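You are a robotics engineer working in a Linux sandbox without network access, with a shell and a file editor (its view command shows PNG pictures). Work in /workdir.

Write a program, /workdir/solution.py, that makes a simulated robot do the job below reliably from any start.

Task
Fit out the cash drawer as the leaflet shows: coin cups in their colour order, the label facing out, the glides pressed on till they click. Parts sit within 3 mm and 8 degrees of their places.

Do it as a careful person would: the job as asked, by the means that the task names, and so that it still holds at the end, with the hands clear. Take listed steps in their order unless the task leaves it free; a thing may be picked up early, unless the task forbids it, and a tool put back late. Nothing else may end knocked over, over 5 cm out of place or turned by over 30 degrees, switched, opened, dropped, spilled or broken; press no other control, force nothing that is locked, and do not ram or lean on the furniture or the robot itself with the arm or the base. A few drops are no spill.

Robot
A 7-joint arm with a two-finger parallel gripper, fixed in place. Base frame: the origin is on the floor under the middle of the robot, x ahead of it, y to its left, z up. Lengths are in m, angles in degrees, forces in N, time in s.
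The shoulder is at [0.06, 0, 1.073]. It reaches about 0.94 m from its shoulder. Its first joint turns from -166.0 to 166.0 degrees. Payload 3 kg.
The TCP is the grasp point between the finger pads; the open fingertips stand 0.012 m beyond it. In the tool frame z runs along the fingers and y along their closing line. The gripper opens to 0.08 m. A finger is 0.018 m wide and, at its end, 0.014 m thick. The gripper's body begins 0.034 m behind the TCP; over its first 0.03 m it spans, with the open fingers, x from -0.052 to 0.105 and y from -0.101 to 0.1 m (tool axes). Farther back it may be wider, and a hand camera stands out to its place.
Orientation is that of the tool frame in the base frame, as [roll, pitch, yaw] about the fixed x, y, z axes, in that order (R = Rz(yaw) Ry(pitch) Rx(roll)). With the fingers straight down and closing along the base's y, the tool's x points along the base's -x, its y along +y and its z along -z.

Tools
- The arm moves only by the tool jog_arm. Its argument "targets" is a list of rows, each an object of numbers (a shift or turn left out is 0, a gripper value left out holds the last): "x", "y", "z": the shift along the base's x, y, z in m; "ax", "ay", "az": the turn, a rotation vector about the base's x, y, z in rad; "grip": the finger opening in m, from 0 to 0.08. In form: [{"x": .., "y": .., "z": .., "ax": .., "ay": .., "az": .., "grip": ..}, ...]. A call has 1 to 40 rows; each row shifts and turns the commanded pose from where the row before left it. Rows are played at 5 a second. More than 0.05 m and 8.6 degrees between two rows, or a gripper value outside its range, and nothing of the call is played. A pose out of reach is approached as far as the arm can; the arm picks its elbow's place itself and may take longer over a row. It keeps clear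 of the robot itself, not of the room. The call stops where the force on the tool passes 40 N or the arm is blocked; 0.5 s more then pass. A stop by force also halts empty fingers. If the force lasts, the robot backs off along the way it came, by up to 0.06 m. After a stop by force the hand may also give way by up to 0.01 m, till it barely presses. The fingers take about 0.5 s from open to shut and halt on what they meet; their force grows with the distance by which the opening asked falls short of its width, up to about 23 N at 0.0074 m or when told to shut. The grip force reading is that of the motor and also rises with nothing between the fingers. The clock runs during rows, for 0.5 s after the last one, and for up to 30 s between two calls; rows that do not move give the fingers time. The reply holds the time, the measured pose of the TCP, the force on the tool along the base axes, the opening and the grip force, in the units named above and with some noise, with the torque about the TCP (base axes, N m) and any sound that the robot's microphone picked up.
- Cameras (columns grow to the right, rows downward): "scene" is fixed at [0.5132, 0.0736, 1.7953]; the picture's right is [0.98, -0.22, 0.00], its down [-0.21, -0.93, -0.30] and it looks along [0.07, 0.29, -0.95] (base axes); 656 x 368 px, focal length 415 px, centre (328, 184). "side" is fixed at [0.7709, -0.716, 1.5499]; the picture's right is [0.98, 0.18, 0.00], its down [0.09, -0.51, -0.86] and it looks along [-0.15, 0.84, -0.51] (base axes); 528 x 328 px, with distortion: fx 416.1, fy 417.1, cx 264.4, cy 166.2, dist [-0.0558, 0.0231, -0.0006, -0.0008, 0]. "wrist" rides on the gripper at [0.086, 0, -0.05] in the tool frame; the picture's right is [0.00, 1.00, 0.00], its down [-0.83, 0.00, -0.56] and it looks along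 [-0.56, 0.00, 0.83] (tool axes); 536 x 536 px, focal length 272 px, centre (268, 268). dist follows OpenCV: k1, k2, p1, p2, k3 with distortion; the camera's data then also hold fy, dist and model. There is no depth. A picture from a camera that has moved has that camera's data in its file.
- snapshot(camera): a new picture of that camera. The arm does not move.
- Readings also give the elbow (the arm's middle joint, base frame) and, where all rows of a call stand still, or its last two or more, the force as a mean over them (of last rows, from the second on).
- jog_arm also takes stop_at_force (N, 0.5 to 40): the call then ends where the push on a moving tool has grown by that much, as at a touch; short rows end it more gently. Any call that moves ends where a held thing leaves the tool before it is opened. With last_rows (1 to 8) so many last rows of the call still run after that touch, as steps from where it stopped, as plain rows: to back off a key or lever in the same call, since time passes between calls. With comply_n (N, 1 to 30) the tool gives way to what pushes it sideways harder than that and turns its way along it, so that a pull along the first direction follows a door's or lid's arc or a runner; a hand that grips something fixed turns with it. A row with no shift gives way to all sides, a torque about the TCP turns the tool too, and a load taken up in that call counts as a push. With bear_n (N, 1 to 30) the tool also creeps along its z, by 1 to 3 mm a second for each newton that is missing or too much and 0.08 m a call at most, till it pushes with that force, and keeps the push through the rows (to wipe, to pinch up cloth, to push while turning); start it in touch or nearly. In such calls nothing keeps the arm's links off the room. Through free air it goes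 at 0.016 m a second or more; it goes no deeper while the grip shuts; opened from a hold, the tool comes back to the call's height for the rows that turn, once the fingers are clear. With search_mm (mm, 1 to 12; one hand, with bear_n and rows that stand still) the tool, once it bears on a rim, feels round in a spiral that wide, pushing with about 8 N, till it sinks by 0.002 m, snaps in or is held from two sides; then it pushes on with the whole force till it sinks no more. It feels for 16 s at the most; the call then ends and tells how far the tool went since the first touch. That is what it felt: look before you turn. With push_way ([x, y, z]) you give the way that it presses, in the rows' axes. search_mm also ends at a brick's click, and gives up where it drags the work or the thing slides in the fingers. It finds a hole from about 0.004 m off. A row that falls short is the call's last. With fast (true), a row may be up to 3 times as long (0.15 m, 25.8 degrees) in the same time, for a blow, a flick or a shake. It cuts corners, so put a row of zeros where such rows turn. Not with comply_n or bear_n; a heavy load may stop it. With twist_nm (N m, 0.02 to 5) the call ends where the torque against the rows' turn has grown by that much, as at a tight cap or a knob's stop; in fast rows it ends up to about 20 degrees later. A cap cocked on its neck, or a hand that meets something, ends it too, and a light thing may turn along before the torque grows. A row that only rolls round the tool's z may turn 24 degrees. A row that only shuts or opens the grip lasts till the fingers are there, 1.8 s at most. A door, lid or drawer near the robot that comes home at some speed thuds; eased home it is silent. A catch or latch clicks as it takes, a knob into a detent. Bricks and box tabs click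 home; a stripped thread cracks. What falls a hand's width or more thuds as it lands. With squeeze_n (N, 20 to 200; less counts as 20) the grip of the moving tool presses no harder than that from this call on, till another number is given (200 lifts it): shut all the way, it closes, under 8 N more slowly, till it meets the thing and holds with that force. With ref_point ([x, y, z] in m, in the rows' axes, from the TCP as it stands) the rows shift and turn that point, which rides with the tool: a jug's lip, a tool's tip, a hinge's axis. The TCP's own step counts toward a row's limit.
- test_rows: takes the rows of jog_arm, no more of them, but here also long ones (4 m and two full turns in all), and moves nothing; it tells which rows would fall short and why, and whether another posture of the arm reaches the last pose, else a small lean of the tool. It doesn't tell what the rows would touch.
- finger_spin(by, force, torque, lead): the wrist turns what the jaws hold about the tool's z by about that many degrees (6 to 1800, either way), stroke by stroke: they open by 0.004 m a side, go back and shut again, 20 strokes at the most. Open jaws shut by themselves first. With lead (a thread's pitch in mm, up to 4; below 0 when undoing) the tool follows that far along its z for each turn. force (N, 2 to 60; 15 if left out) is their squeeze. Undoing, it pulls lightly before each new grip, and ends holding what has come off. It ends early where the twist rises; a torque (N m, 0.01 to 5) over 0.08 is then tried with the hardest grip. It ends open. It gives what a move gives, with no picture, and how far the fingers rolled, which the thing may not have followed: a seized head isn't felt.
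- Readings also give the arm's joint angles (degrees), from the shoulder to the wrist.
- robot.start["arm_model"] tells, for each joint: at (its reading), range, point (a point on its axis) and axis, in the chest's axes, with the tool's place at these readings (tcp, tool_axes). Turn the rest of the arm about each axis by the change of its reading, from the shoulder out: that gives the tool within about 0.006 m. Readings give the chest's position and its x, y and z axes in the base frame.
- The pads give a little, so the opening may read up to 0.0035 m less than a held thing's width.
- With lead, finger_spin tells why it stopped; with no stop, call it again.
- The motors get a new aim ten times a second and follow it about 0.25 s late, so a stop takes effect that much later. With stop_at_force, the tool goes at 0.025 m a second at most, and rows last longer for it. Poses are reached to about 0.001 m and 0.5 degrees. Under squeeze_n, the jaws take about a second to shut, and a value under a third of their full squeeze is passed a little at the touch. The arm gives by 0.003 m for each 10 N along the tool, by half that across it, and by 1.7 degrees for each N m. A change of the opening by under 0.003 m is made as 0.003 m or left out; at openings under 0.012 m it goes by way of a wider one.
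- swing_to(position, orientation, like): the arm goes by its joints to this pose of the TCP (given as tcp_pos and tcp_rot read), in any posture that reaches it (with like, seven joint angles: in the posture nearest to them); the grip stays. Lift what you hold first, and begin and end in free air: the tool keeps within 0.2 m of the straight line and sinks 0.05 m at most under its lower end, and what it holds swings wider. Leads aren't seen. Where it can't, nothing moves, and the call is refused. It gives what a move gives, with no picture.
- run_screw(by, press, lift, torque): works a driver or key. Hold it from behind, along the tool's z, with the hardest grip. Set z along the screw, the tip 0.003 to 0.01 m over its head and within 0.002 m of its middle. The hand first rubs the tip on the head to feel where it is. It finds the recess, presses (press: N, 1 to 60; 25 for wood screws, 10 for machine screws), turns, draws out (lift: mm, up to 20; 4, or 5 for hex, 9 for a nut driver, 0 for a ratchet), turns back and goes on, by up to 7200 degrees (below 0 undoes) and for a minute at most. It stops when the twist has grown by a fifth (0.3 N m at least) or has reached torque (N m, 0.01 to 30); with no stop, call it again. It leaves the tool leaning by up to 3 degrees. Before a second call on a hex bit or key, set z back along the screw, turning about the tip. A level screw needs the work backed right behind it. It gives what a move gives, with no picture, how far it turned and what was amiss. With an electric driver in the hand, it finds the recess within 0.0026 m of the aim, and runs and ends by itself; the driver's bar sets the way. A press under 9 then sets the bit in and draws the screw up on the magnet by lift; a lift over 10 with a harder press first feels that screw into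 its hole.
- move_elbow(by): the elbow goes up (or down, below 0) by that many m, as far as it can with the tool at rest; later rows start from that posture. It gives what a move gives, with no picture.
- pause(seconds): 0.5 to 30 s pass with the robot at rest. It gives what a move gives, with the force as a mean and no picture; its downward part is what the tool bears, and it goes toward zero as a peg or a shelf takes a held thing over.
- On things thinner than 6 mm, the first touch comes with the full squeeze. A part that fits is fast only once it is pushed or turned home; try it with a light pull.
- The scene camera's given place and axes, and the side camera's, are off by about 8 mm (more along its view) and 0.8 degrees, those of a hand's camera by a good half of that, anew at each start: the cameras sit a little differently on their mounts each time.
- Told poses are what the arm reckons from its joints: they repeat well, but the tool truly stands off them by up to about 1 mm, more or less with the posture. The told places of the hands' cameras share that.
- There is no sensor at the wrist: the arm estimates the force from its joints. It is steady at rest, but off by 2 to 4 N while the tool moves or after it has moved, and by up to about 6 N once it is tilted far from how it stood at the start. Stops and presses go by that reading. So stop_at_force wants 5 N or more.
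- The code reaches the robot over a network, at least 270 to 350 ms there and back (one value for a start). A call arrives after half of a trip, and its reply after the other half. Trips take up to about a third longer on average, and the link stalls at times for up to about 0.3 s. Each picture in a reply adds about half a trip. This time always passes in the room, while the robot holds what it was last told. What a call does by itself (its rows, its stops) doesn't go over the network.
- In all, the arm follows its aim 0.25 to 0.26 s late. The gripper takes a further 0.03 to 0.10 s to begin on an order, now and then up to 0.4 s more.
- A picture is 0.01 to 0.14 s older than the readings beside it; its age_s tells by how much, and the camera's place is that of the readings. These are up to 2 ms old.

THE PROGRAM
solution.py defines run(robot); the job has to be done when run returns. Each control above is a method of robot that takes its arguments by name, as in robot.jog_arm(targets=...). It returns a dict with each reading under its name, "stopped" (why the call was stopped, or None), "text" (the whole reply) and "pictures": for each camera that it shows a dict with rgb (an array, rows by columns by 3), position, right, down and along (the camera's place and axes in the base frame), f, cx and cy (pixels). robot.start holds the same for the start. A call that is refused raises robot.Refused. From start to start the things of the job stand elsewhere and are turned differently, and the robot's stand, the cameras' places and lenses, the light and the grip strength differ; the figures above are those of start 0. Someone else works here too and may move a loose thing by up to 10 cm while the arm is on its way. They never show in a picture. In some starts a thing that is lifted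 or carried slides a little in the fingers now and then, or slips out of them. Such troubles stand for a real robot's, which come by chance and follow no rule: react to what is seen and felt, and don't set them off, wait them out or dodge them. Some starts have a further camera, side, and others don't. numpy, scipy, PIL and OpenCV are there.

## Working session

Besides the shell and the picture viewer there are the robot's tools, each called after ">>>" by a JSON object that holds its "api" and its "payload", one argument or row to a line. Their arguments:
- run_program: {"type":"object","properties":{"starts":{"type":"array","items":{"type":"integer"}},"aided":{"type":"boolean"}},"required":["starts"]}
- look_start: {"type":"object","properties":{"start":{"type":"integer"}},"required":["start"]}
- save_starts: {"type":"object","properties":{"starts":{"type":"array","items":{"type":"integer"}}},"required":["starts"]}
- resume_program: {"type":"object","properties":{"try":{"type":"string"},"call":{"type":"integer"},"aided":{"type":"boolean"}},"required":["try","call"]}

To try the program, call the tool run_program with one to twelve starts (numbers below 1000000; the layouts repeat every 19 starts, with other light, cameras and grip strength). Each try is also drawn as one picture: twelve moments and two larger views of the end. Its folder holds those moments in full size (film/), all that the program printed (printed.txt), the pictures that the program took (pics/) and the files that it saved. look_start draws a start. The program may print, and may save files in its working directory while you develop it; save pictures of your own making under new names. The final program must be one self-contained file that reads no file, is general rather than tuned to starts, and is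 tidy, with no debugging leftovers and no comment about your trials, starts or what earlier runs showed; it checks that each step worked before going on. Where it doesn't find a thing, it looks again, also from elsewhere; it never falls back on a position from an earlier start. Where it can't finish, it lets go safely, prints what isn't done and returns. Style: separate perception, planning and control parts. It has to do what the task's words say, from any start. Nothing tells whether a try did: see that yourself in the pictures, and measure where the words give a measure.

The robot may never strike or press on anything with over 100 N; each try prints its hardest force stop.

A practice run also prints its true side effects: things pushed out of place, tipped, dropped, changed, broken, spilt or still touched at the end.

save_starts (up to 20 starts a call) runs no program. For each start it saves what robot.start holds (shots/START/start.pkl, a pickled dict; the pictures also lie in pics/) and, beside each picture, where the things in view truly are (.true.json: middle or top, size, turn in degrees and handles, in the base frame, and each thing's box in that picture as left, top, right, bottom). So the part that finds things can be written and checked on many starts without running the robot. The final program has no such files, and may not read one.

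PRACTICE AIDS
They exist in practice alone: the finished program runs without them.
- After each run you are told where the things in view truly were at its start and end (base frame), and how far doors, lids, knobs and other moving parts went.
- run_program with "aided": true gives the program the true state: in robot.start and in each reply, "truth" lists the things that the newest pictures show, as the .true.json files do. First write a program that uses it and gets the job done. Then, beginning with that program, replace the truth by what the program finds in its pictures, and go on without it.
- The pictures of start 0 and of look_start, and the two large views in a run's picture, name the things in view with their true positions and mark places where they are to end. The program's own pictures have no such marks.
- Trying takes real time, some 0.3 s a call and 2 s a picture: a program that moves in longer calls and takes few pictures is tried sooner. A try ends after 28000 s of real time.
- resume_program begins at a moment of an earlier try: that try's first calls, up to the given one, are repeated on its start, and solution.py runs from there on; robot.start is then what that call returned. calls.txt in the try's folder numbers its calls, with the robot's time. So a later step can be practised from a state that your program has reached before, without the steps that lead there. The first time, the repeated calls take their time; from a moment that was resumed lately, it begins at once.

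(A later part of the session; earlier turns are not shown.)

```bash
cd /workdir && cat src/70_arm.py src/75_hand.py src/80_job.py
```

```text
# ----------------------------------------------------------------------------
# Control: the arm
# ----------------------------------------------------------------------------

class Arm:
    """Moves the tool and keeps the newest readings."""

    def __init__(self, robot):
        self.robot, self.clicks = robot, 0
        self._read(robot.start)

    def _read(self, reply):
        self.tool = pose(1000 * np.array(reply["tcp_pos"]))
        self.tool[:3, :3] = Rotation.from_euler("xyz", reply["tcp_rot"], degrees=True).as_matrix()
        self.opening = 1000 * reply["opening"]
        self.force = np.array(reply.get("mean force", reply["force"]))
        self.joints = reply["joint angles"]
        self.stopped = reply["stopped"]
        self.clicks += "heard:" in reply["text"] and any(sound in reply["text"].split("heard:")[1] for sound in ("snap", "click"))

    def follow(self, poses, **options):
        """Goes through the poses, one a row; tells whether it came to the end."""
        at = self.tool
        for first in range(0, len(poses), 40):
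            rows = []
            for T in poses[first:first + 40]:
                way, at = change(at, T), T
                rows.append(dict(zip(("x", "y", "z", "ax", "ay", "az"), map(float, np.r_[way[:3] / 1000, np.radians(way[3:])]))))
            self._read(self.robot.jog_arm(targets=rows, **options))
            if self.stopped:
                return False
        return True

    def move(self, goal, length, **options):
        return self.follow(steps(self.tool, goal, length), **options)

    def steer(self, goal, length, **options):
        """Like move, but leaves the smallest errors alone, since the joints stick and then jump."""
        way, axes = change(self.tool, goal), np.array([unit(goal[:2, 3]), unit(goal[1::-1, 3] * (-1, 1))])
        aside = axes @ way[:2]
        way[:2] = aside * np.select([abs(aside) < 0.25, abs(aside) < 1.5], [0, 0.65], 1) @ axes
        way[3:] *= abs(way[3:]) > 0.3
        return self.move(moved(self.tool, way), length, **options)

    def grip(self, opening):
        if abs(opening - self.opening) > 1 or self.stopped:
            self._read(self.robot.jog_arm(targets=[{"grip": opening / 1000}]))

    def feel(self, width, force):
        """Bears down and feels round for a hole."""
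        self._read(self.robot.jog_arm(targets=[{"z": 0.0}] * 5, bear_n=force, search_mm=width, push_way=[0, 0, -1]))

    def rest(self, seconds=0.5):
        self._read(self.robot.pause(seconds=seconds))

    def raise_elbow(self):
        if abs(self.joints[2]) > 20:
            self._read(self.robot.move_elbow(by=0.15))

    def picture(self, camera="wrist"):
        self.rest()
        data = self.robot.snapshot(camera=camera)["pictures"][camera]
        return Picture(data, self.tool, self.opening) if camera == "wrist" else Picture(data)
# ----------------------------------------------------------------------------
# Control: taking, carrying, fitting and pressing a part
# ----------------------------------------------------------------------------

TOUCH = 8.0
HOVER = 55.0


class Hand:
    """The arm among the things on the bench, with the part that it holds."""

    def __init__(self, arm, planner):
        self.arm, self.planner, self.bench = arm, planner, planner.bench
        self.part = self.held = self.origin = None

    def travel(self, goal):
        body = hand_points(round(self.arm.opening))
        if self.part:
            body = np.vstack([body, apply(self.held, self.part.kind.corners)])
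        if not self.arm.follow(self.planner.route(self.arm.tool, goal, body, 20 if self.part else 40)):
            raise Setback("the arm was stopped on its way")

    def rise(self, by, length=8):
        return self.arm.move(shifted(self.arm.tool, by * Z), length)

    def sink(self, by):
        return self.arm.move(shifted(self.arm.tool, -max(by, 0.0) * Z), 1.5, stop_at_force=TOUCH)

    def approach(self, goal, heights):
        """Comes down to these heights over the goal, one after the other; False at a touch."""
        for height in heights:
            stage = shifted(goal, height * Z)
            if not self.arm.steer(stage, np.clip((self.arm.tool[2, 3] - stage[2, 3]) / 4, 1.0, 5.0), stop_at_force=TOUCH):
                return False
        return True

    def line_up(self, goal, within):
        """Backs off and comes in again till the tool stands right at the goal; False at a touch."""
        arm, away = self.arm, self.bench.drawer[:3, :3] @ (3, -1.5, 4)
        for _ in range(8):
            error = change(arm.tool, goal)
            if np.linalg.norm(error[:2]) < within and abs(error[3:]).max() < 0.45:
                break
            aim = moved(arm.tool, error * 0.5)
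            if not arm.follow([shifted(aim, away), shifted(aim, away), aim], stop_at_force=TOUCH):
                return False
        return True

    def picture(self):
        return self.arm.picture().mounted(self.bench.mount)

    def look(self, *view):
        self.travel(self.planner.viewpoint(*view))
        self.arm.grip(80)
        return self.picture()

    def sight(self, part, grip):
        """Hovers over a part and measures it; tells whether it stands about as was thought."""
        kind = part.kind
        before = levelled(part.pose, kind.grip) @ grip
        self.travel(shifted(before, HOVER * Z) @ pose(57 * X * (kind is LONG_DIVIDER)))
        self.arm.grip(kind.opening)
        if not self.bench.refit(part, self.picture()):
            raise Setback(f"the {kind.name} is not where it was")
        return abs(change(before, levelled(part.pose, kind.grip) @ grip)).max() < 5

    def take(self, part, grip):
        arm, kind = self.arm, part.kind
        if not self.approach(levelled(part.pose, kind.grip) @ grip, (26, 16, 6, 0)):
            raise Setback(f"the fingers met something over the {kind.name}")
        arm.grip(0)
        if not kind.grasped(arm.opening):
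            arm.grip(kind.opening)
            raise Setback(f"the fingers missed the {kind.name}")
        miss = change(np.eye(4), inverse(arm.tool) @ part.pose @ grip)
        self.part, self.origin, self.held = part, part.pose, offset(miss * (1, 0, 1, 0, 1, 0)) @ inverse(grip)
        if not self.rise(20, 4):
            raise Setback(f"the {kind.name} did not come up")

    def holding(self):
        if self.part and not self.part.kind.grasped(self.arm.opening):
            self.part = None
        return self.part is not None

    def height(self):
        """The height of the held part's foot in the drawer's frame."""
        return (self.arm.tool @ self.held)[2, 3] - self.bench.drawer[2, 3]

    def measure(self):
        """Looks at the held part and the drawer together; gives the drawer's pose."""
        part, picture = self.part, self.picture()
        if not self.holding():
            raise Setback(f"the {part.kind.name} slipped out")
        if not part.kind.is_long:
            self.held = self.bench.in_hand(part, picture, self.held)
        part.pose = picture.tool @ self.held
        return self.bench.drawer_in(picture)

    def insert(self, place):
        """Lowers the held part into a place of the drawer's frame."""
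        kind = self.part.kind
        entry = shifted(place, (kind.mouth - place[2, 3]) * Z)
        for attempt in range(4):
            self.travel(self.bench.drawer @ shifted(entry, (max(0.0, RIM - kind.mouth) + 14) * Z) @ inverse(self.held))
            mouth = self.measure() @ entry @ inverse(self.held)
            if self.approach(mouth, (7, 2)) and self.line_up(shifted(mouth, 2 * Z), kind.play):
                self.sink(self.height() - kind.lowest(place))
            if self.height() > kind.entered and attempt and not kind.is_long:
                self.arm.feel(1.0 + attempt, 10)
                self.sink(self.height() - kind.lowest(place))
            if not self.holding():
                raise Setback(f"the {kind.name} slipped out")
            if self.height() < kind.entered:
                return
            self.rise(kind.mouth + 6 - self.height(), 3)
        raise Setback(f"the {kind.name} does not go in")

    def set_down(self, spot):
        """Stands the held part at a pose on a board."""
        self.travel(shifted(spot, 30 * Z) @ inverse(self.held))
        self.measure()
        goal = spot @ inverse(self.held)
        if self.approach(goal, (22, 16)) and self.line_up(shifted(goal, 16 * Z), 0.5):
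            self.sink(19)
        self.release(spot)

    def release(self, at):
        self.arm.grip(self.part.kind.opening)
        self.part.pose, self.part = at, None

    def press(self, part, force):
        """Presses on a part with the fingertips; gives how far it then stands above its place."""
        arm, tool = self.arm, self.planner.press_pose(part, self.arm.tool)
        self.rise(tool[2, 3] + 18 - arm.tool[2, 3])
        arm.grip(50 if part.kind is PULL else 0)
        arm.move(shifted(tool, 18 * Z), 8)
        arm.steer(shifted(tool, -(force / 2 + 4) * Z), 1.2, stop_at_force=force)
        proud = arm.tool[2, 3] - tool[2, 3] - 0.8
        self.rise(25)
        return proud

    def withdraw(self):
        """Puts back what it holds, and comes up clear of everything."""
        if self.holding():
            self.set_down(self.origin)
        self.rise(max(0.0, self.bench.drawer[2, 3] + SKYLINE + 30 - self.arm.tool[2, 3]))
# ----------------------------------------------------------------------------
# Control: the steps of the job
# ----------------------------------------------------------------------------

# A view is the point looked at, the heading, the distance and the lean, in the drawer's frame.
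OVERVIEW = ((0, -20, 30), 90, 300, 0)
SURVEY = [(AHEAD, ((0, -150, 30), 90, 200, 0)), (None, ((150, -40, 30), 10, 230, 0)),
          (RIGHT, ((300, -50, 20), 10, 270, -15)), (RIGHT, ((290, -60, 20), 90, 280, -15)),
          (LEAFLET, ((90, 170, 100), 90, 240, 25)),
          (LEFT, ((-290, -60, 20), 90, 280, -15)), (LEFT, ((-300, -50, 20), 180, 280, -15)),
          (None, ((-140, -40, 30), 180, 230, 15)), (AHEAD, ((0, -130, 30), 270, 200, -15))]


class Job:
    def __init__(self, robot):
        self.arm, self.reach = Arm(robot), Reach(robot.start)
        self.cameras = list(robot.start["pictures"])
        self.bench = Bench(self.arm.picture())
        self.planner = Planner(self.reach, self.bench)
        self.hand = Hand(self.arm, self.planner)
        self.order = None

    def find_drawer(self):
        """Spots the drawer with all cameras, from several stands of the arm if need be, and confirms it from near."""
        arm, reach = self.arm, self.reach
        ahead = reach.bearing(arm.tool[:3, 3])
        for turn in (0, -45, 45, 0, -90, 90):
            for guess in spot_drawer([arm.picture(camera) for camera in self.cameras], reach.shoulder)[:2]:
                self.bench.drawer = guess
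                picture = self.hand.look(*OVERVIEW)
                sight = catch_drawer(picture, guess, 42)
                if sight:
                    return picture, *sight
            stand = reach.posture(hand_pose(apply(upright(*reach.shoulder, ahead + turn), (330, 0, 90)), ahead + turn))
            arm.move(shifted(arm.tool, max(0.0, stand[2] - arm.tool[2, 3]) * Z), 40)
            arm.follow(self.planner.sweep(reach.posture(arm.tool), stand, 40))
        raise Setback("the drawer was not found")

    def survey(self):
        """Looks at the drawer from all round to measure it and the camera; finds the parts and reads the leaflet."""
        bench, sights = self.bench, [self.find_drawer()]
        overview, seen, _ = sights[0]
        guess, pictures = upright(*seen[:3, 3], yaw_of(seen)), collections.defaultdict(list, {AHEAD: [overview]})
        for subject, view in SURVEY:
            bench.mount, bench.drawer = calibrate(sights, guess)
            self.arm.raise_elbow()
            picture = self.hand.look(*view)
            pictures[subject].append(picture)
            sight = catch_drawer(picture, bench.drawer, 15)
            if sight:
                sights.append((picture, *sight))
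        bench.mount, bench.drawer = calibrate(sights, guess)
        for picture in itertools.chain(*pictures.values()):
            picture.mounted(bench.mount)
        bench.balance(overview)
        for kind in KINDS:
            bench.search(kind, pictures[kind.store], kind.store)
        self.order = read_cup_order(pictures[LEAFLET][0], bench.drawer, bench.white)

    def read_leaflet(self):
        """Looks at the leaflet from other sides till the cups' order is clear."""
        for x, distance in ((130, 170), (0, 200), (-120, 190), (60, 300)):
            if self.order is None:
                picture = self.hand.look((x, 160, 80), 90, distance, 25)
                self.order = read_cup_order(picture, self.bench.drawer, self.bench.white)
        if self.order is None:
            raise Setback("the cups' order could not be read")

    def find(self, kind, colour):
        """The nearest spare part of a kind; if none is known, it is looked for on its board and then all round."""
        home = np.reshape(kind.store, (2, 2)).mean(1)
        spots = [home, *sorted(grid((-300, 0, 300), (-150, 40)), key=lambda spot: np.linalg.norm(spot - home))]
        for x, y in spots:
            if not self.bench.spare(kind, colour):
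                pictures = [self.hand.look((x, y, 20), heading, 280, -15) for heading in (90, 10 if x > 0 else 180)]
                self.bench.review(pictures, (x - 220, x + 220, y - 220, y + 220))
        if not self.bench.spare(kind, colour):
            raise Setback(f"no {kind.name} was found")
        return min(self.bench.spare(kind, colour), key=lambda part: np.linalg.norm(part.pose[:3, 3] - self.reach.shoulder))

    def fetch(self, part, goal):
        """Takes a part so that it can be put at the goal, by way of a stopover if need be; gives the goal as turned."""
        for _ in range(5):
            hold = self.planner.hold(part, part.pose, goal)
            grip, target = hold or self.planner.stopover(part, goal)
            if self.hand.sight(part, grip):
                self.hand.take(part, grip)
                self.bench.vacate(part)
                if hold:
                    return target
                self.hand.set_down(target)
        raise Setback(f"the {part.kind.name} could not be taken")

    def secure(self, part, goal, clicks):
        """Presses a part home or looks how it stands; tells whether it is in its place."""
        hand, kind = self.hand, part.kind
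        if not kind.push:
            hand.rise(HOVER)
            picture = hand.picture()
            if not self.bench.refit(part, picture):
                return False
            error = change(self.bench.drawer_in(picture) @ inverse(self.bench.drawer) @ goal, part.pose)
            return np.linalg.norm(error[:3]) < 2.2 and np.linalg.norm(error[3:]) < 5
        for force in (kind.push, kind.push + 5, 38):
            proud = hand.press(part, force)
            if abs(proud) < 1.8 and (kind is not GLIDE or self.arm.clicks > clicks):
                return True
            if proud < -1.8:
                break
        return abs(proud) < 0.7

    def fit(self, kind, place, colour):
        """Fits one part, and starts over if that goes wrong."""
        for tries_left in range(4, -1, -1):
            part = self.find(kind, colour)
            try:
                goal = self.fetch(part, self.bench.drawer @ place)
                clicks = self.arm.clicks
                self.hand.insert(inverse(self.bench.drawer) @ goal)
                self.hand.release(goal)
                part.fitted = self.secure(part, goal, clicks)
                if part.fitted:
                    return
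            except Setback:
                if not tries_left:
                    raise
                self.hand.withdraw()
                self.bench.forget(kind)
        raise Setback(f"the {kind.name} does not sit in its place")

    def run(self):
        self.survey()
        self.read_leaflet()
        for kind in KINDS:
            for i, place in enumerate(kind.places):
                self.fit(kind, place, self.order[i] if kind is CUP else None)
        self.hand.look(*OVERVIEW)


def run(robot):
    Job(robot).run()
```

```bash
cd /workdir && cat dev/hooks.py dev/more.py dev/lib.py dev/lg.sh dev/v.py dev/build.sh; ls runs; nproc; free -g
```

```text
# ---- dev hooks
import pickle as _pk, time as _time
_LOG=open('log.txt','w'); _SH=[]; _ST={}
np.set_printoptions(suppress=True,linewidth=200,precision=2)
def log(*a): print(*a,file=_LOG,flush=True)
class _Robot:
    def __init__(s,r): s.r=r; s.start=r.start; s.Refused=r.Refused; s.n=0; s.clock=0; s.truth=None
    def __getattr__(s,name):
        def call(**k):
            out=getattr(s.r,name)(**k); s.n+=1; s.clock=out.get('clock',s.clock)
            if name=='snapshot':
                s.truth=out.get('truth'); j=_ST.get('job'); arm=_ST.get('arm')
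                d=dict(out['pictures'][k['camera']]); d.update(camera=k['camera'],call=s.n,truth=s.truth,tool=arm.tool,opening=arm.opening,joints=arm.joints)
                if j: d.update(mount=j.bench.mount,drawer=j.bench.drawer,parts=[(p.kind.name,p.pose.copy(),p.fitted) for p in j.bench.parts])
                _SH.append(d); log(f'[{s.n}] pic {len(_SH)-1} t={s.clock} q={arm.joints}')
            elif name!='pause' or 'sound' in out['text']:
                extra=[l for l in out['text'].split('\n') if not any(l.startswith(w) for w in ('clock','tcp_','force','wrist_t','opening','finger_f','joint','elbow','chest','mean force','truth'))]
                j=_ST.get('job'); at=''
                if j and j.bench.drawer is not None and 'tcp_pos' in out: at=apply(inverse(j.bench.drawer),1000*np.array(out['tcp_pos']))
                log(f'[{s.n}] {name}',len(k.get('targets',())),{a:b for a,b in k.items() if a!='targets'} or '',at,'F',out.get('force'),'op',out.get('opening'),' | '.join(extra)[:300])
            return out
        return call
def _wrap(owner,name,after):
    f=owner[name] if isinstance(owner,dict) else getattr(owner,name)
    def g(*a,**k):
        try: r=f(*a,**k)
        except Setback as e:
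            log('  SETBACK in',name,e); raise
        after(r,*a,**k); return r
    if isinstance(owner,dict): owner[name]=g
    else: setattr(owner,name,g)
def _six(T): return np.r_[T[:3,3],turn_of(T)]
_G=globals()
_wrap(Arm,'__init__',lambda r,s,*a:_ST.update(arm=s))
_wrap(Job,'__init__',lambda r,s,*a:_ST.update(job=s))
_wrap(_G,'calibrate',lambda r,s,g:log('  calib',len(s),_six(r[0]),r[1][:3,3],round(yaw_of(r[1]),3)))
_wrap(_G,'catch_drawer',lambda r,p,g,room:log('  catch',r and (_six(inverse(g)@r[0]),round(r[1].support,2),r[1].count)))
_wrap(_G,'spot_drawer',lambda r,*a:log('  spot',[(T[:3,3].round(),round(yaw_of(T))) for T in r[:3]]))
#MORE
_run=run
def run(robot):
    t=_time.process_time(); R=_ST['robot']=_Robot(robot)
    try: _run(R)
    except Exception:
        import traceback; log(traceback.format_exc()); print(traceback.format_exc()[-600:])
    finally:
        j=_ST.get('job'); _pk.dump(dict(shots=_SH,start={k:v for k,v in robot.start.items() if k!='pictures'},mount=j and j.bench.mount,drawer=j and j.bench.drawer),open('data.pkl','wb')); log('cpu',_time.process_time()-t)
def _loc(T): return inverse(_ST['job'].bench.drawer)@T
def _truth(part):
    tr=_ST['robot'].truth
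    if not tr: return ''
    L=tr if isinstance(tr,list) else sum([v for v in tr.values() if isinstance(v,list)],[])
    c=np.vstack(part.kind.shape.corners); mid=apply(part.pose,(c.min(0)+c.max(0))/2); D=_ST['job'].bench.drawer
    L=[t for t in L if isinstance(t,dict) and 'centre' in t and part.kind.name.split()[-1] in t['name']]
    if not L: return ''
    t=min(L,key=lambda t:np.linalg.norm(1000*np.array(t['centre'])-mid))
    return f"est-true {(mid-1000*np.array(t['centre']))@D[:3,:3]} tilt {t['tilt']}"
def _ov(*it): _SH[-1].setdefault('overlay',[]).extend(it)
_fits=[]
_wrap(_G,'fit_edges',lambda r,*a,**k:_fits.append(r))
def _refit(f):
    def g(s,part,picture):
        b=part.pose; _fits.clear(); r=f(s,part,picture); _ov((part.kind.name,part.pose))
        log('  refit',part.kind.name,r,_six(inverse(b)@part.pose),[(round(x.support,2),x.count) for x in _fits],_truth(part)); return r
    return g
Bench.refit=_refit(Bench.refit)
def _inhand(f):
    def g(s,part,picture,held):
        _fits.clear(); r=f(s,part,picture,held); _ov((part.kind.name,picture.tool@r))
        log('  in_hand',_six(inverse(held)@r),[(round(x.support,2),x.count) for x in _fits],_truth(dataclasses.replace(part,pose=picture.tool@r))); return r
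    return g
Bench.in_hand=_inhand(Bench.in_hand)
def _din(r,s,p):
    _ov(('drawer',r)); at=p.tool[:3,3].copy(); at[2]=s.drawer[2,3]+50; q=apply(inverse(s.drawer),at)
    log('  drawer_in',apply(inverse(s.drawer)@r,q)-q,turn_of(inverse(s.drawer)@r),round(_fits[-1].support,2),_fits[-1].count)
_wrap(Bench,'drawer_in',_din)
_wrap(Hand,'press',lambda r,s,p,f:log('  PRESSED',p.kind.name,f,round(r,2)))
_wrap(Job,'secure',lambda r,s,p,g,c:log('  SECURE',p.kind.name,r,_six(inverse(g)@p.pose)))
for _n in ('travel','sight','measure','set_down'): _wrap(Hand,_n,lambda *a:0)
_wrap(Job,'fetch',lambda *a:0)
_wrap(Hand,'set_down',lambda r,s,T:log('  SET DOWN',_six(_loc(T))))
_wrap(Bench,'review',lambda r,s,*a:log('  REVIEW',[(p.kind.name,_loc(p.pose)[:3,3].round().tolist()) for p in s.parts if not p.fitted]))
_wrap(Hand,'insert',lambda r,s,p:log('  INSERTED',s.part.kind.name,_six(inverse(s.bench.drawer@p)@s.arm.tool@s.held)))
_wrap(Hand,'take',lambda r,s,p,g:log('  TAKEN',p.kind.name,p.colour,_six(_loc(p.pose)),'heading',round(wrap(yaw_of(_loc(s.arm.tool))+180)),'lean',round(180-tilt_of(s.arm.tool)),_six(s.held@g)))
_wrap(Job,'survey',lambda r,s:log('  SURVEY',s.order,len(s.bench.parts)))
import glob, pickle, sys, os
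_src=''.join(open(f).read()+'\n\n' for f in sorted(glob.glob('/workdir/src/[0-9]*.py')))
open('/workdir/dev/_all.py','w').write(_src)
exec(compile(_src,'/workdir/dev/_all.py','exec'))
KIND={k.name:k for k in KINDS}
np.set_printoptions(suppress=True,linewidth=200,precision=2)
def tool_of(p):
    T=np.eye(4); T[:3,:3]=Rotation.from_euler('xyz',p['rot'],degrees=True).as_matrix(); T[:3,3]=1000*np.array(p['tcp']); return T
def load_shots(run):
    out=[]
    for p in pickle.load(open(run+'/shots.pkl','rb')):
        q=Picture(p,tool_of(p),p['opening']*1000); q.name=p['name']; q.O=p['O']*1000; q.truth=p.get('truth'); out.append(q)
    return out
def draw(pic,items,scale=3,crop=None,pad=25,flip=True,label=None):
    px=[]
    for it in items:
        s=Sighting(pic,*it); px.append(s.image(it[1])[0])
    if crop is None:
        a=np.vstack(px+[np.zeros((0,2))]); crop=(0,0,*pic.size) if len(a)==0 else (*np.maximum(a.min(0)-pad,0).astype(int),*np.minimum(a.max(0)+pad,pic.size).astype(int))
    if scale>20: scale=scale/max(crop[2]-crop[0],crop[3]-crop[1])
    im=cv2.resize(pic.rgb[crop[1]:crop[3],crop[0]:crop[2],::-1],None,fx=scale,fy=scale,interpolation=cv2.INTER_CUBIC)
    for a,c in zip(px,itertools.cycle([(0,0,255),(0,255,0),(255,0,255),(255,255,0)])):
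        for q in (a-crop[:2]+.5)*scale-.5: cv2.circle(im,tuple((q*16).round().astype(int)),13,c,-1,cv2.LINE_AA,4)
    if flip: im=np.ascontiguousarray(im[::-1,::-1])
    if label is not None: cv2.putText(im,str(label),(3,13),0,.45,(0,255,255),1)
    return im
def mont(ims,cols,out='/workdir/view/a.png'):
    h=max(i.shape[0] for i in ims); w=max(i.shape[1] for i in ims)
    ims=[cv2.copyMakeBorder(i,0,h-i.shape[0]+2,0,w-i.shape[1]+2,cv2.BORDER_CONSTANT) for i in ims]
    while len(ims)%cols: ims.append(np.zeros_like(ims[0]))
    cv2.imwrite(out,np.vstack([np.hstack(ims[r:r+cols]) for r in range(0,len(ims),cols)]))
def parametric(build,P,views,prior=2.0,reaches=(5,3,2,2),quiet=False,free=None,mount=None):
    """offline: fit named dimensions. build(dict)->Shape; views: (picture,T or func(P)->T,others).
    free=(mm,deg): per-view camera errors kept in picture.err; mount: dict with 'M' refined too"""
    from scipy.spatial import cKDTree
    names=list(P); x0=np.array([P[k] for k in names],float); x=x0.copy(); n=len(x); nv=len(views)
    for p,_,_ in views:
        if not hasattr(p,'err'): p.err=np.zeros(6)
    for reach in reaches:
        if mount is not None:
            for p,_,_ in views: p.camera=p.told@mount['M']@offset(p.err)
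        def outl(xx):
            d=dict(zip(names,xx)); return build(type('g',(),d)),d
        sh,d=outl(x); seen=[]; Ts=[]
        for p,T,o in views:
            TT=T(d) if callable(T) else T; Ts.append(TT); seen.append(Sighting(p,sh,TT,o).match(TT,reach))
        err=np.concatenate([-s.distance for s in seen]); tr=np.concatenate([s.weight for s in seen]); J=[]
        for e in np.eye(n):
            sh2,d2=outl(x+1e-3*e); col=[]; sh2.solids=[]
            for s,(p,T,o) in zip(seen,views):
                TT=T(d2) if callable(T) else T
                if not len(s.points): continue
                pts=sh2.outline(apply(inverse(TT),p.eye))[0]; dd,i=cKDTree(pts).query(s.points)
                col.append(np.where(dd<.02,((p.project(apply(TT,pts[i]))-s.pixels)*s.normals).sum(1)/1e-3,0))
            J.append(np.concatenate(col))
        J=np.array(J).T; pr=np.full(n,prior); cur=x-x0
        if free:
            B=np.zeros((len(err),6*nv+6)); k=0
            for j,(s,T) in enumerate(zip(seen,Ts)):
                c=s.picture.camera; m=len(s.points)
                for a,e in enumerate(np.eye(6)):
                    B[k:k+m,6*j+a]=B[k:k+m,6*nv+a]=(s.misfit(c@inverse(offset(.01*e))@inverse(c)@T)-s.misfit(T))/.01
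                k+=m
            J=np.c_[J,B]; pr=np.r_[pr,np.tile(np.repeat(free,3),nv),np.repeat(mount.get('sd',(3,.3)),3)]; cur=np.r_[cur,np.concatenate([p.err for p,_,_ in views]),np.zeros(6)]
        step=np.zeros(len(pr))
        for sc in np.geomspace(reach/2,reach/3,6):
            w=tr/(1+((err+J@step)/sc)**2)**2; H=J.T@(J*w[:,None])+np.diag(pr**-2.)
            step=-np.linalg.solve(H,J.T@(w*err)+cur/pr**2)
        x=x+step[:n]
        if free:
            for j,(p,_,_) in enumerate(views): p.err=p.err+step[n+6*j:n+6*j+6]
            mount['M']=mount['M']@offset(step[-6:])
    if mount is not None:
        for p,_,_ in views: p.camera=p.told@mount['M']@offset(p.err)
    sd=np.sqrt(np.diag(np.linalg.inv(H)))
    if not quiet: print(' '.join(f'{k}={a:.2f}'+(f'({b:.1f})' if b>.15 else '') for k,a,b in zip(names,x,sd)),'| med',np.median(abs(err[tr>.5])).round(2))
    return dict(zip(names,x))
def load_run(run):
    f=glob.glob(f'/workdir/runs/{run}/data.pkl')[0]; R=pickle.load(open(f,'rb')); P=[]
    for d in R['shots']:
        p=Picture(d,d['tool'],d['opening']).mounted(R['mount']) if d['camera']=='wrist' else Picture(d)
        p.d=d; P.append(p)
    return R,P
#!/bin/bash
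# lg.sh run [from-pattern]
sed -n "/${2:-SURVEY}/,\$p" /workdir/runs/$1/log.txt | sed -e "s/np.float64//g; s/{'stop_at_force': /{/; s/stopped in row \([0-9]*\): the force on the tool changed.*/STOP \1/; s/jog_arm/j/; s/stops so far[^|]*//" | grep -v "^  File\|^    " | cut -c1-230
from lib import *
# v.py run cols size idx[:x0,y0,x1,y1]...  (-o overlay of the model as it stood at the next picture)
a=sys.argv[1:]; ov='-o' in a; a=[x for x in a if x!='-o']
R,P=load_run(a[0]); ims=[]
for f in a[3:]:
    crop=None
    if ':' in f: f,c=f.split(':'); crop=tuple(int(x) for x in c.split(','))
    i=int(f); p=P[i]; items=[]
    if ov:
        items=p.d.get('overlay') 
        items=[(DRAWER if n=='drawer' else KIND[n].shape,T) for n,T in items] if items else [(DRAWER,R['drawer'])]
    ims.append(draw(p,items,scale=int(a[2]),crop=crop or (0,0,*p.size),flip=p.tool is not None,label=i))
mont(ims,int(a[1]))
#!/bin/bash
# build.sh [final]
cd /workdir
python - "$@" <<'P'
import glob,sys
s='\n\n'.join(open(f).read().rstrip('\n')+'\n' for f in sorted(glob.glob('src/[0-9]*.py')))
if 'final' not in sys.argv:
    import os
    h=open('dev/hooks.py').read()
    s+=h.replace('#MORE',open('dev/more.py').read() if os.path.exists('dev/more.py') else '')
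    for f in sys.argv[1:]: s+='\n'+open(f).read()
compile(s,'solution.py','exec'); open('solution.py','w').write(s); print(len(s.split('\n')),'lines')
P
002_start2
003_start0
004_start0
005_start0
006_start0
007_start1
007_start2
007_start3
007_start4
007_start5
007_start6
007_start7
007_start8
008_start0
009_start0
009_start10
010_start10
011_start10
012_start10
013_start10
014_start10
015_start0
015_start20
015_start21
015_start22
015_start25
015_start4
2
               total        used        free      shared  buff/cache   available
Mem:               3           0           3           0           0           3
Swap:              0           0           0
```

```bash
cd /workdir && dev/lg.sh 015_start0 "TAKEN glide" | head -60; echo ......; dev/lg.sh 015_start0 "PRESSED pull" | head -50
```

```text
  TAKEN glide None [-253.54 -179.52   18.     -0.     -0.     -0.  ] heading 110 lean 8 [ 0.36  0.    0.79 -0.    0.2  -0.  ]
[406] j 17  [-155.05   80.03   90.63] F [0.1, 0.9, 0.7] op 0.0151 
[408] pic 59 t=834.9 q=[42.6, 61.1, 13.8, 62.1, -14.1, 49.9, 1.9]
  in_hand [ 0.07  0.28  0.45 -0.36 -0.18 -0.01] [((0.52), 28), ((0.32), 18), ((0.55), 33), ((0.38), 24), ((0.37), 27)] est-true [213.02 243.12  57.42] tilt 0
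  drawer_in [-0.04  0.37 -0.31] [ 0.04 -0.01  0.01] 0.99 162
[409] j 4 {8.0} [-155.34   80.46   82.93] F [-1.4, 0.3, 1.7] op 0.0151 
[410] j 4 {8.0} [-155.41   80.53   77.23] F [0.0, 0.1, 1.7] op 0.0151 
[411] j 8 {8.0} [-155.41   80.53   69.13] F [-1.3, -1.0, 7.0] op 0.0151 
  INSERTED glide [-0.24  0.52  1.45  0.05 -0.14  0.04]
[412] j 1  [-155.41   80.39   69.13] F [0.6, 0.9, 2.1] op 0.0262 
[413] j 4  [-155.12   80.1    92.33] F [-0.4, 2.0, 0.6] op 0.0262 
[414] j 1  [-155.12   80.1    92.23] F [-0.2, 2.0, 0.7] op 0.0 
[415] j 1  [-155.97   84.21   96.23] F [0.2, 1.2, 0.9] op 0.0 
[416] j 33 {32} [-155.83   84.63   79.13] F [-1.0, -1.3, 5.2] op 0.0 heard: snap | STOP 31
[417] j 4  [-155.9    84.28  102.63] F [-0.3, 1.0, -0.7] op 0.0 
  PRESSED glide 32 0.59
  SECURE glide True [0. 0. 0. 0. 0. 0.]
[418] j 9  [-298.63 -188.58   87.83] F [-0.7, 0.2, 2.8] op 0.0 
[419] j 1  [-298.56 -188.5    87.73] F [-0.7, 0.1, 2.8] op 0.0259 
[421] pic 60 t=861.0 q=[56.8, 25.7, 8.6, 131.0, -26.2, 8.3, 24.7]
  refit glide False [0. 0. 0. 0. 0. 0.] [((0.08), 6)] est-true [ 69.98 -26.52  -0.43] tilt 0
  SETBACK in sight the glide is not where it was
  SETBACK in fetch the glide is not where it was
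[422] j 3  [-298.56 -188.36  110.23] F [1.5, 0.1, 1.6] op 0.0259 
[423] j 6  [-325.21  -72.52  213.33] F [0.0, 1.5, 2.4] op 0.0259 
[424] j 1  [-325.21  -72.52  213.43] F [-0.1, 1.5, 2.3] op 0.0799 
[426] pic 61 t=867.5 q=[53.0, 43.1, 18.1, 71.9, -6.0, 80.4, 24.6]
[427] j 14  [-303.98  -50.47  215.63] F [-1.1, 1.2, 2.4] op 0.0799 
[429] pic 62 t=872.9 q=[49.5, 40.7, 25.5, 79.0, -31.5, 72.6, -52.6]
  REVIEW [('glide', [-368.0, -163.0, 18.0]), ('glide', [-375.0, -112.0, 18.0]), ('glide', [-228.0, 76.0, 18.0])]
[430] j 11  [-368.69 -163.57   88.13] F [-0.2, 0.2, 2.4] op 0.0799 
[431] j 1  [-368.83 -163.57   88.03] F [-0.3, 0.3, 2.4] op 0.0259 
[433] pic 63 t=884.0 q=[55.1, 32.4, 16.1, 119.8, -27.3, 14.3, 18.1]
  refit glide True [ 0.04  0.42  0.09 -0.   -0.    0.  ] [((0.89), 68), ((0.89), 68)] est-true [-0.33 -0.49 -0.34] tilt 0
[434] j 6 {8.0} [-368.33 -163.36   59.03] F [0.3, 3.3, 2.5] op 0.0259 
[435] j 5 {8.0} [-368.4  -163.     49.43] F [0.5, 0.4, 1.6] op 0.0259 
[436] j 4 {8.0} [-368.33 -162.65   38.43] F [-0.6, 0.4, 2.9] op 0.0259 
[437] j 5 {8.0} [-368.9  -163.22   33.13] F [-3.0, 1.8, 2.3] op 0.0259 
[438] j 1  [-368.83 -163.14   33.03] F [-3.2, 1.9, 2.3] op 0.0151 
[439] j 5  [-368.33 -163.36   53.73] F [0.7, 1.2, 1.2] op 0.0151 
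  TAKEN glide None [-368.3  -163.07   18.09   -0.     -0.     -0.  ] heading 120 lean 16 [ 0.16  0.   -0.15  0.    0.   -0.  ]
[440] j 32  [155.01  80.89  89.73] F [0.2, 1.1, 2.0] op 0.0151 
[442] pic 64 t=903.2 q=[22.6, 63.2, 10.7, 60.3, -10.9, 41.5, -1.6]
  in_hand [ 0.08  0.09  0.38  0.63  0.28 -0.02] [((0.48), 27), ((0.5), 30), ((0.35), 22), ((0.35), 23), ((0.35), 24)] est-true [-1.35 -0.54 -0.36] tilt 0
  drawer_in [-0.24 -0.65  0.37] [-0.01 -0.01  0.02] 0.89 139
[443] j 5 {8.0} [154.66  80.12  83.83] F [0.1, -0.5, 1.0] op 0.0151 
[444] j 5 {8.0} [154.73  79.9   77.13] F [-0.9, 0.5, 2.8] op 0.0151 
[445] j 8 {8.0} [154.94  80.54  68.93] F [-2.1, 0.5, 6.8] op 0.0151 
  INSERTED glide [-0.14  0.    1.38  0.03 -0.07 -0.06]
[446] j 1  [155.01  80.47  69.03] F [-0.8, 1.0, 2.2] op 0.0262 
[447] j 4  [154.45  79.9   93.23] F [0.9, -0.7, 2.2] op 0.0262 
[448] j 1  [154.52  79.83  93.13] F [0.7, -0.7, 2.2] op 0.0 
[449] j 1  [156.5   83.51  96.83] F [0.8, -0.6, 0.7] op 0.0 
[450] j 33 {32} [156.22  84.22  79.53] F [-2.0, -0.3, 4.3] op 0.0 heard: snap | STOP 31
[451] j 4  [156.08  83.79 103.13] F [-0.1, 2.6, 2.6] op 0.0 
  PRESSED glide 32 0.33
  SECURE glide True [0. 0. 0. 0. 0. 0.]
[452] j 16  [-375.58 -112.37   87.13] F [-0.3, 0.9, 1.7] op 0.0 
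[453] j 1  [-375.23 -112.3    86.93] F [-0.2, 1.0, 1.9] op 0.0259 
[455] pic 65 t=931.2 q=[53.6, 42.9, 21.1, 96.1, -20.3, 44.9, 8.9]
......
  PRESSED pull 20 0.12
  SECURE pull True [0. 0. 0. 0. 0. 0.]
[396] j 9  [-253.51 -179.13   87.23] F [-1.0, -0.4, 0.7] op 0.05 
[397] j 1  [-253.15 -179.06   87.23] F [-1.1, -0.1, 0.0] op 0.0259 
[399] pic 58 t=819.0 q=[45.5, 25.7, 16.6, 128.6, -20.2, 19.4, 13.6]
  refit glide True [ 0.13  0.12  0.   -0.    0.   -0.  ] [((0.88), 67), ((0.88), 67)] est-true [114.44 -16.94  -0.43] tilt 0
[400] j 6 {8.0} [-253.58 -179.77   58.63] F [0.8, 1.7, 1.9] op 0.0259 
[401] j 4 {8.0} [-253.37 -179.55   48.23] F [-1.3, 1.2, 2.2] op 0.0259 
[402] j 4 {8.0} [-253.58 -179.2    37.53] F [0.3, 2.2, 3.0] op 0.0259 
[403] j 5 {8.0} [-254.   -179.48   32.93] F [-0.6, 0.4, 3.3] op 0.0259 
[404] j 1  [-254.14 -179.48   33.13] F [-0.5, 0.4, 3.2] op 0.0151 
[405] j 5  [-253.08 -179.84   52.33] F [-0.2, -1.3, 2.9] op 0.0151 
  TAKEN glide None [-253.54 -179.52   18.     -0.     -0.     -0.  ] heading 110 lean 8 [ 0.36  0.    0.79 -0.    0.2  -0.  ]
[406] j 17  [-155.05   80.03   90.63] F [0.1, 0.9, 0.7] op 0.0151 
[408] pic 59 t=834.9 q=[42.6, 61.1, 13.8, 62.1, -14.1, 49.9, 1.9]
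  in_hand [ 0.07  0.28  0.45 -0.36 -0.18 -0.01] [((0.52), 28), ((0.32), 18), ((0.55), 33), ((0.38), 24), ((0.37), 27)] est-true [213.02 243.12  57.42] tilt 0
  drawer_in [-0.04  0.37 -0.31] [ 0.04 -0.01  0.01] 0.99 162
[409] j 4 {8.0} [-155.34   80.46   82.93] F [-1.4, 0.3, 1.7] op 0.0151 
[410] j 4 {8.0} [-155.41   80.53   77.23] F [0.0, 0.1, 1.7] op 0.0151 
[411] j 8 {8.0} [-155.41   80.53   69.13] F [-1.3, -1.0, 7.0] op 0.0151 
  INSERTED glide [-0.24  0.52  1.45  0.05 -0.14  0.04]
[412] j 1  [-155.41   80.39   69.13] F [0.6, 0.9, 2.1] op 0.0262 
[413] j 4  [-155.12   80.1    92.33] F [-0.4, 2.0, 0.6] op 0.0262 
[414] j 1  [-155.12   80.1    92.23] F [-0.2, 2.0, 0.7] op 0.0 
[415] j 1  [-155.97   84.21   96.23] F [0.2, 1.2, 0.9] op 0.0 
[416] j 33 {32} [-155.83   84.63   79.13] F [-1.0, -1.3, 5.2] op 0.0 heard: snap | STOP 31
[417] j 4  [-155.9    84.28  102.63] F [-0.3, 1.0, -0.7] op 0.0 
  PRESSED glide 32 0.59
  SECURE glide True [0. 0. 0. 0. 0. 0.]
[418] j 9  [-298.63 -188.58   87.83] F [-0.7, 0.2, 2.8] op 0.0 
[419] j 1  [-298.56 -188.5    87.73] F [-0.7, 0.1, 2.8] op 0.0259 
[421] pic 60 t=861.0 q=[56.8, 25.7, 8.6, 131.0, -26.2, 8.3, 24.7]
  refit glide False [0. 0. 0. 0. 0. 0.] [((0.08), 6)] est-true [ 69.98 -26.52  -0.43] tilt 0
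  SETBACK in sight the glide is not where it was
  SETBACK in fetch the glide is not where it was
[422] j 3  [-298.56 -188.36  110.23] F [1.5, 0.1, 1.6] op 0.0259 
[423] j 6  [-325.21  -72.52  213.33] F [0.0, 1.5, 2.4] op 0.0259 
[424] j 1  [-325.21  -72.52  213.43] F [-0.1, 1.5, 2.3] op 0.0799 
[426] pic 61 t=867.5 q=[53.0, 43.1, 18.1, 71.9, -6.0, 80.4, 24.6]
[427] j 14  [-303.98  -50.47  215.63] F [-1.1, 1.2, 2.4] op 0.0799 
[429] pic 62 t=872.9 q=[49.5, 40.7, 25.5, 79.0, -31.5, 72.6, -52.6]
  REVIEW [('glide', [-368.0, -163.0, 18.0]), ('glide', [-375.0, -112.0, 18.0]), ('glide', [-228.0, 76.0, 18.0])]
[430] j 11  [-368.69 -163.57   88.13] F [-0.2, 0.2, 2.4] op 0.0799 
[431] j 1  [-368.83 -163.57   88.03] F [-0.3, 0.3, 2.4] op 0.0259 
[433] pic 63 t=884.0 q=[55.1, 32.4, 16.1, 119.8, -27.3, 14.3, 18.1]
  refit glide True [ 0.04  0.42  0.09 -0.   -0.    0.  ] [((0.89), 68), ((0.89), 68)] est-true [-0.33 -0.49 -0.34] tilt 0
[434] j 6 {8.0} [-368.33 -163.36   59.03] F [0.3, 3.3, 2.5] op 0.0259 
[435] j 5 {8.0} [-368.4  -163.     49.43] F [0.5, 0.4, 1.6] op 0.0259 
[436] j 4 {8.0} [-368.33 -162.65   38.43] F [-0.6, 0.4, 2.9] op 0.0259 
[437] j 5 {8.0} [-368.9  -163.22   33.13] F [-3.0, 1.8, 2.3] op 0.0259 
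```

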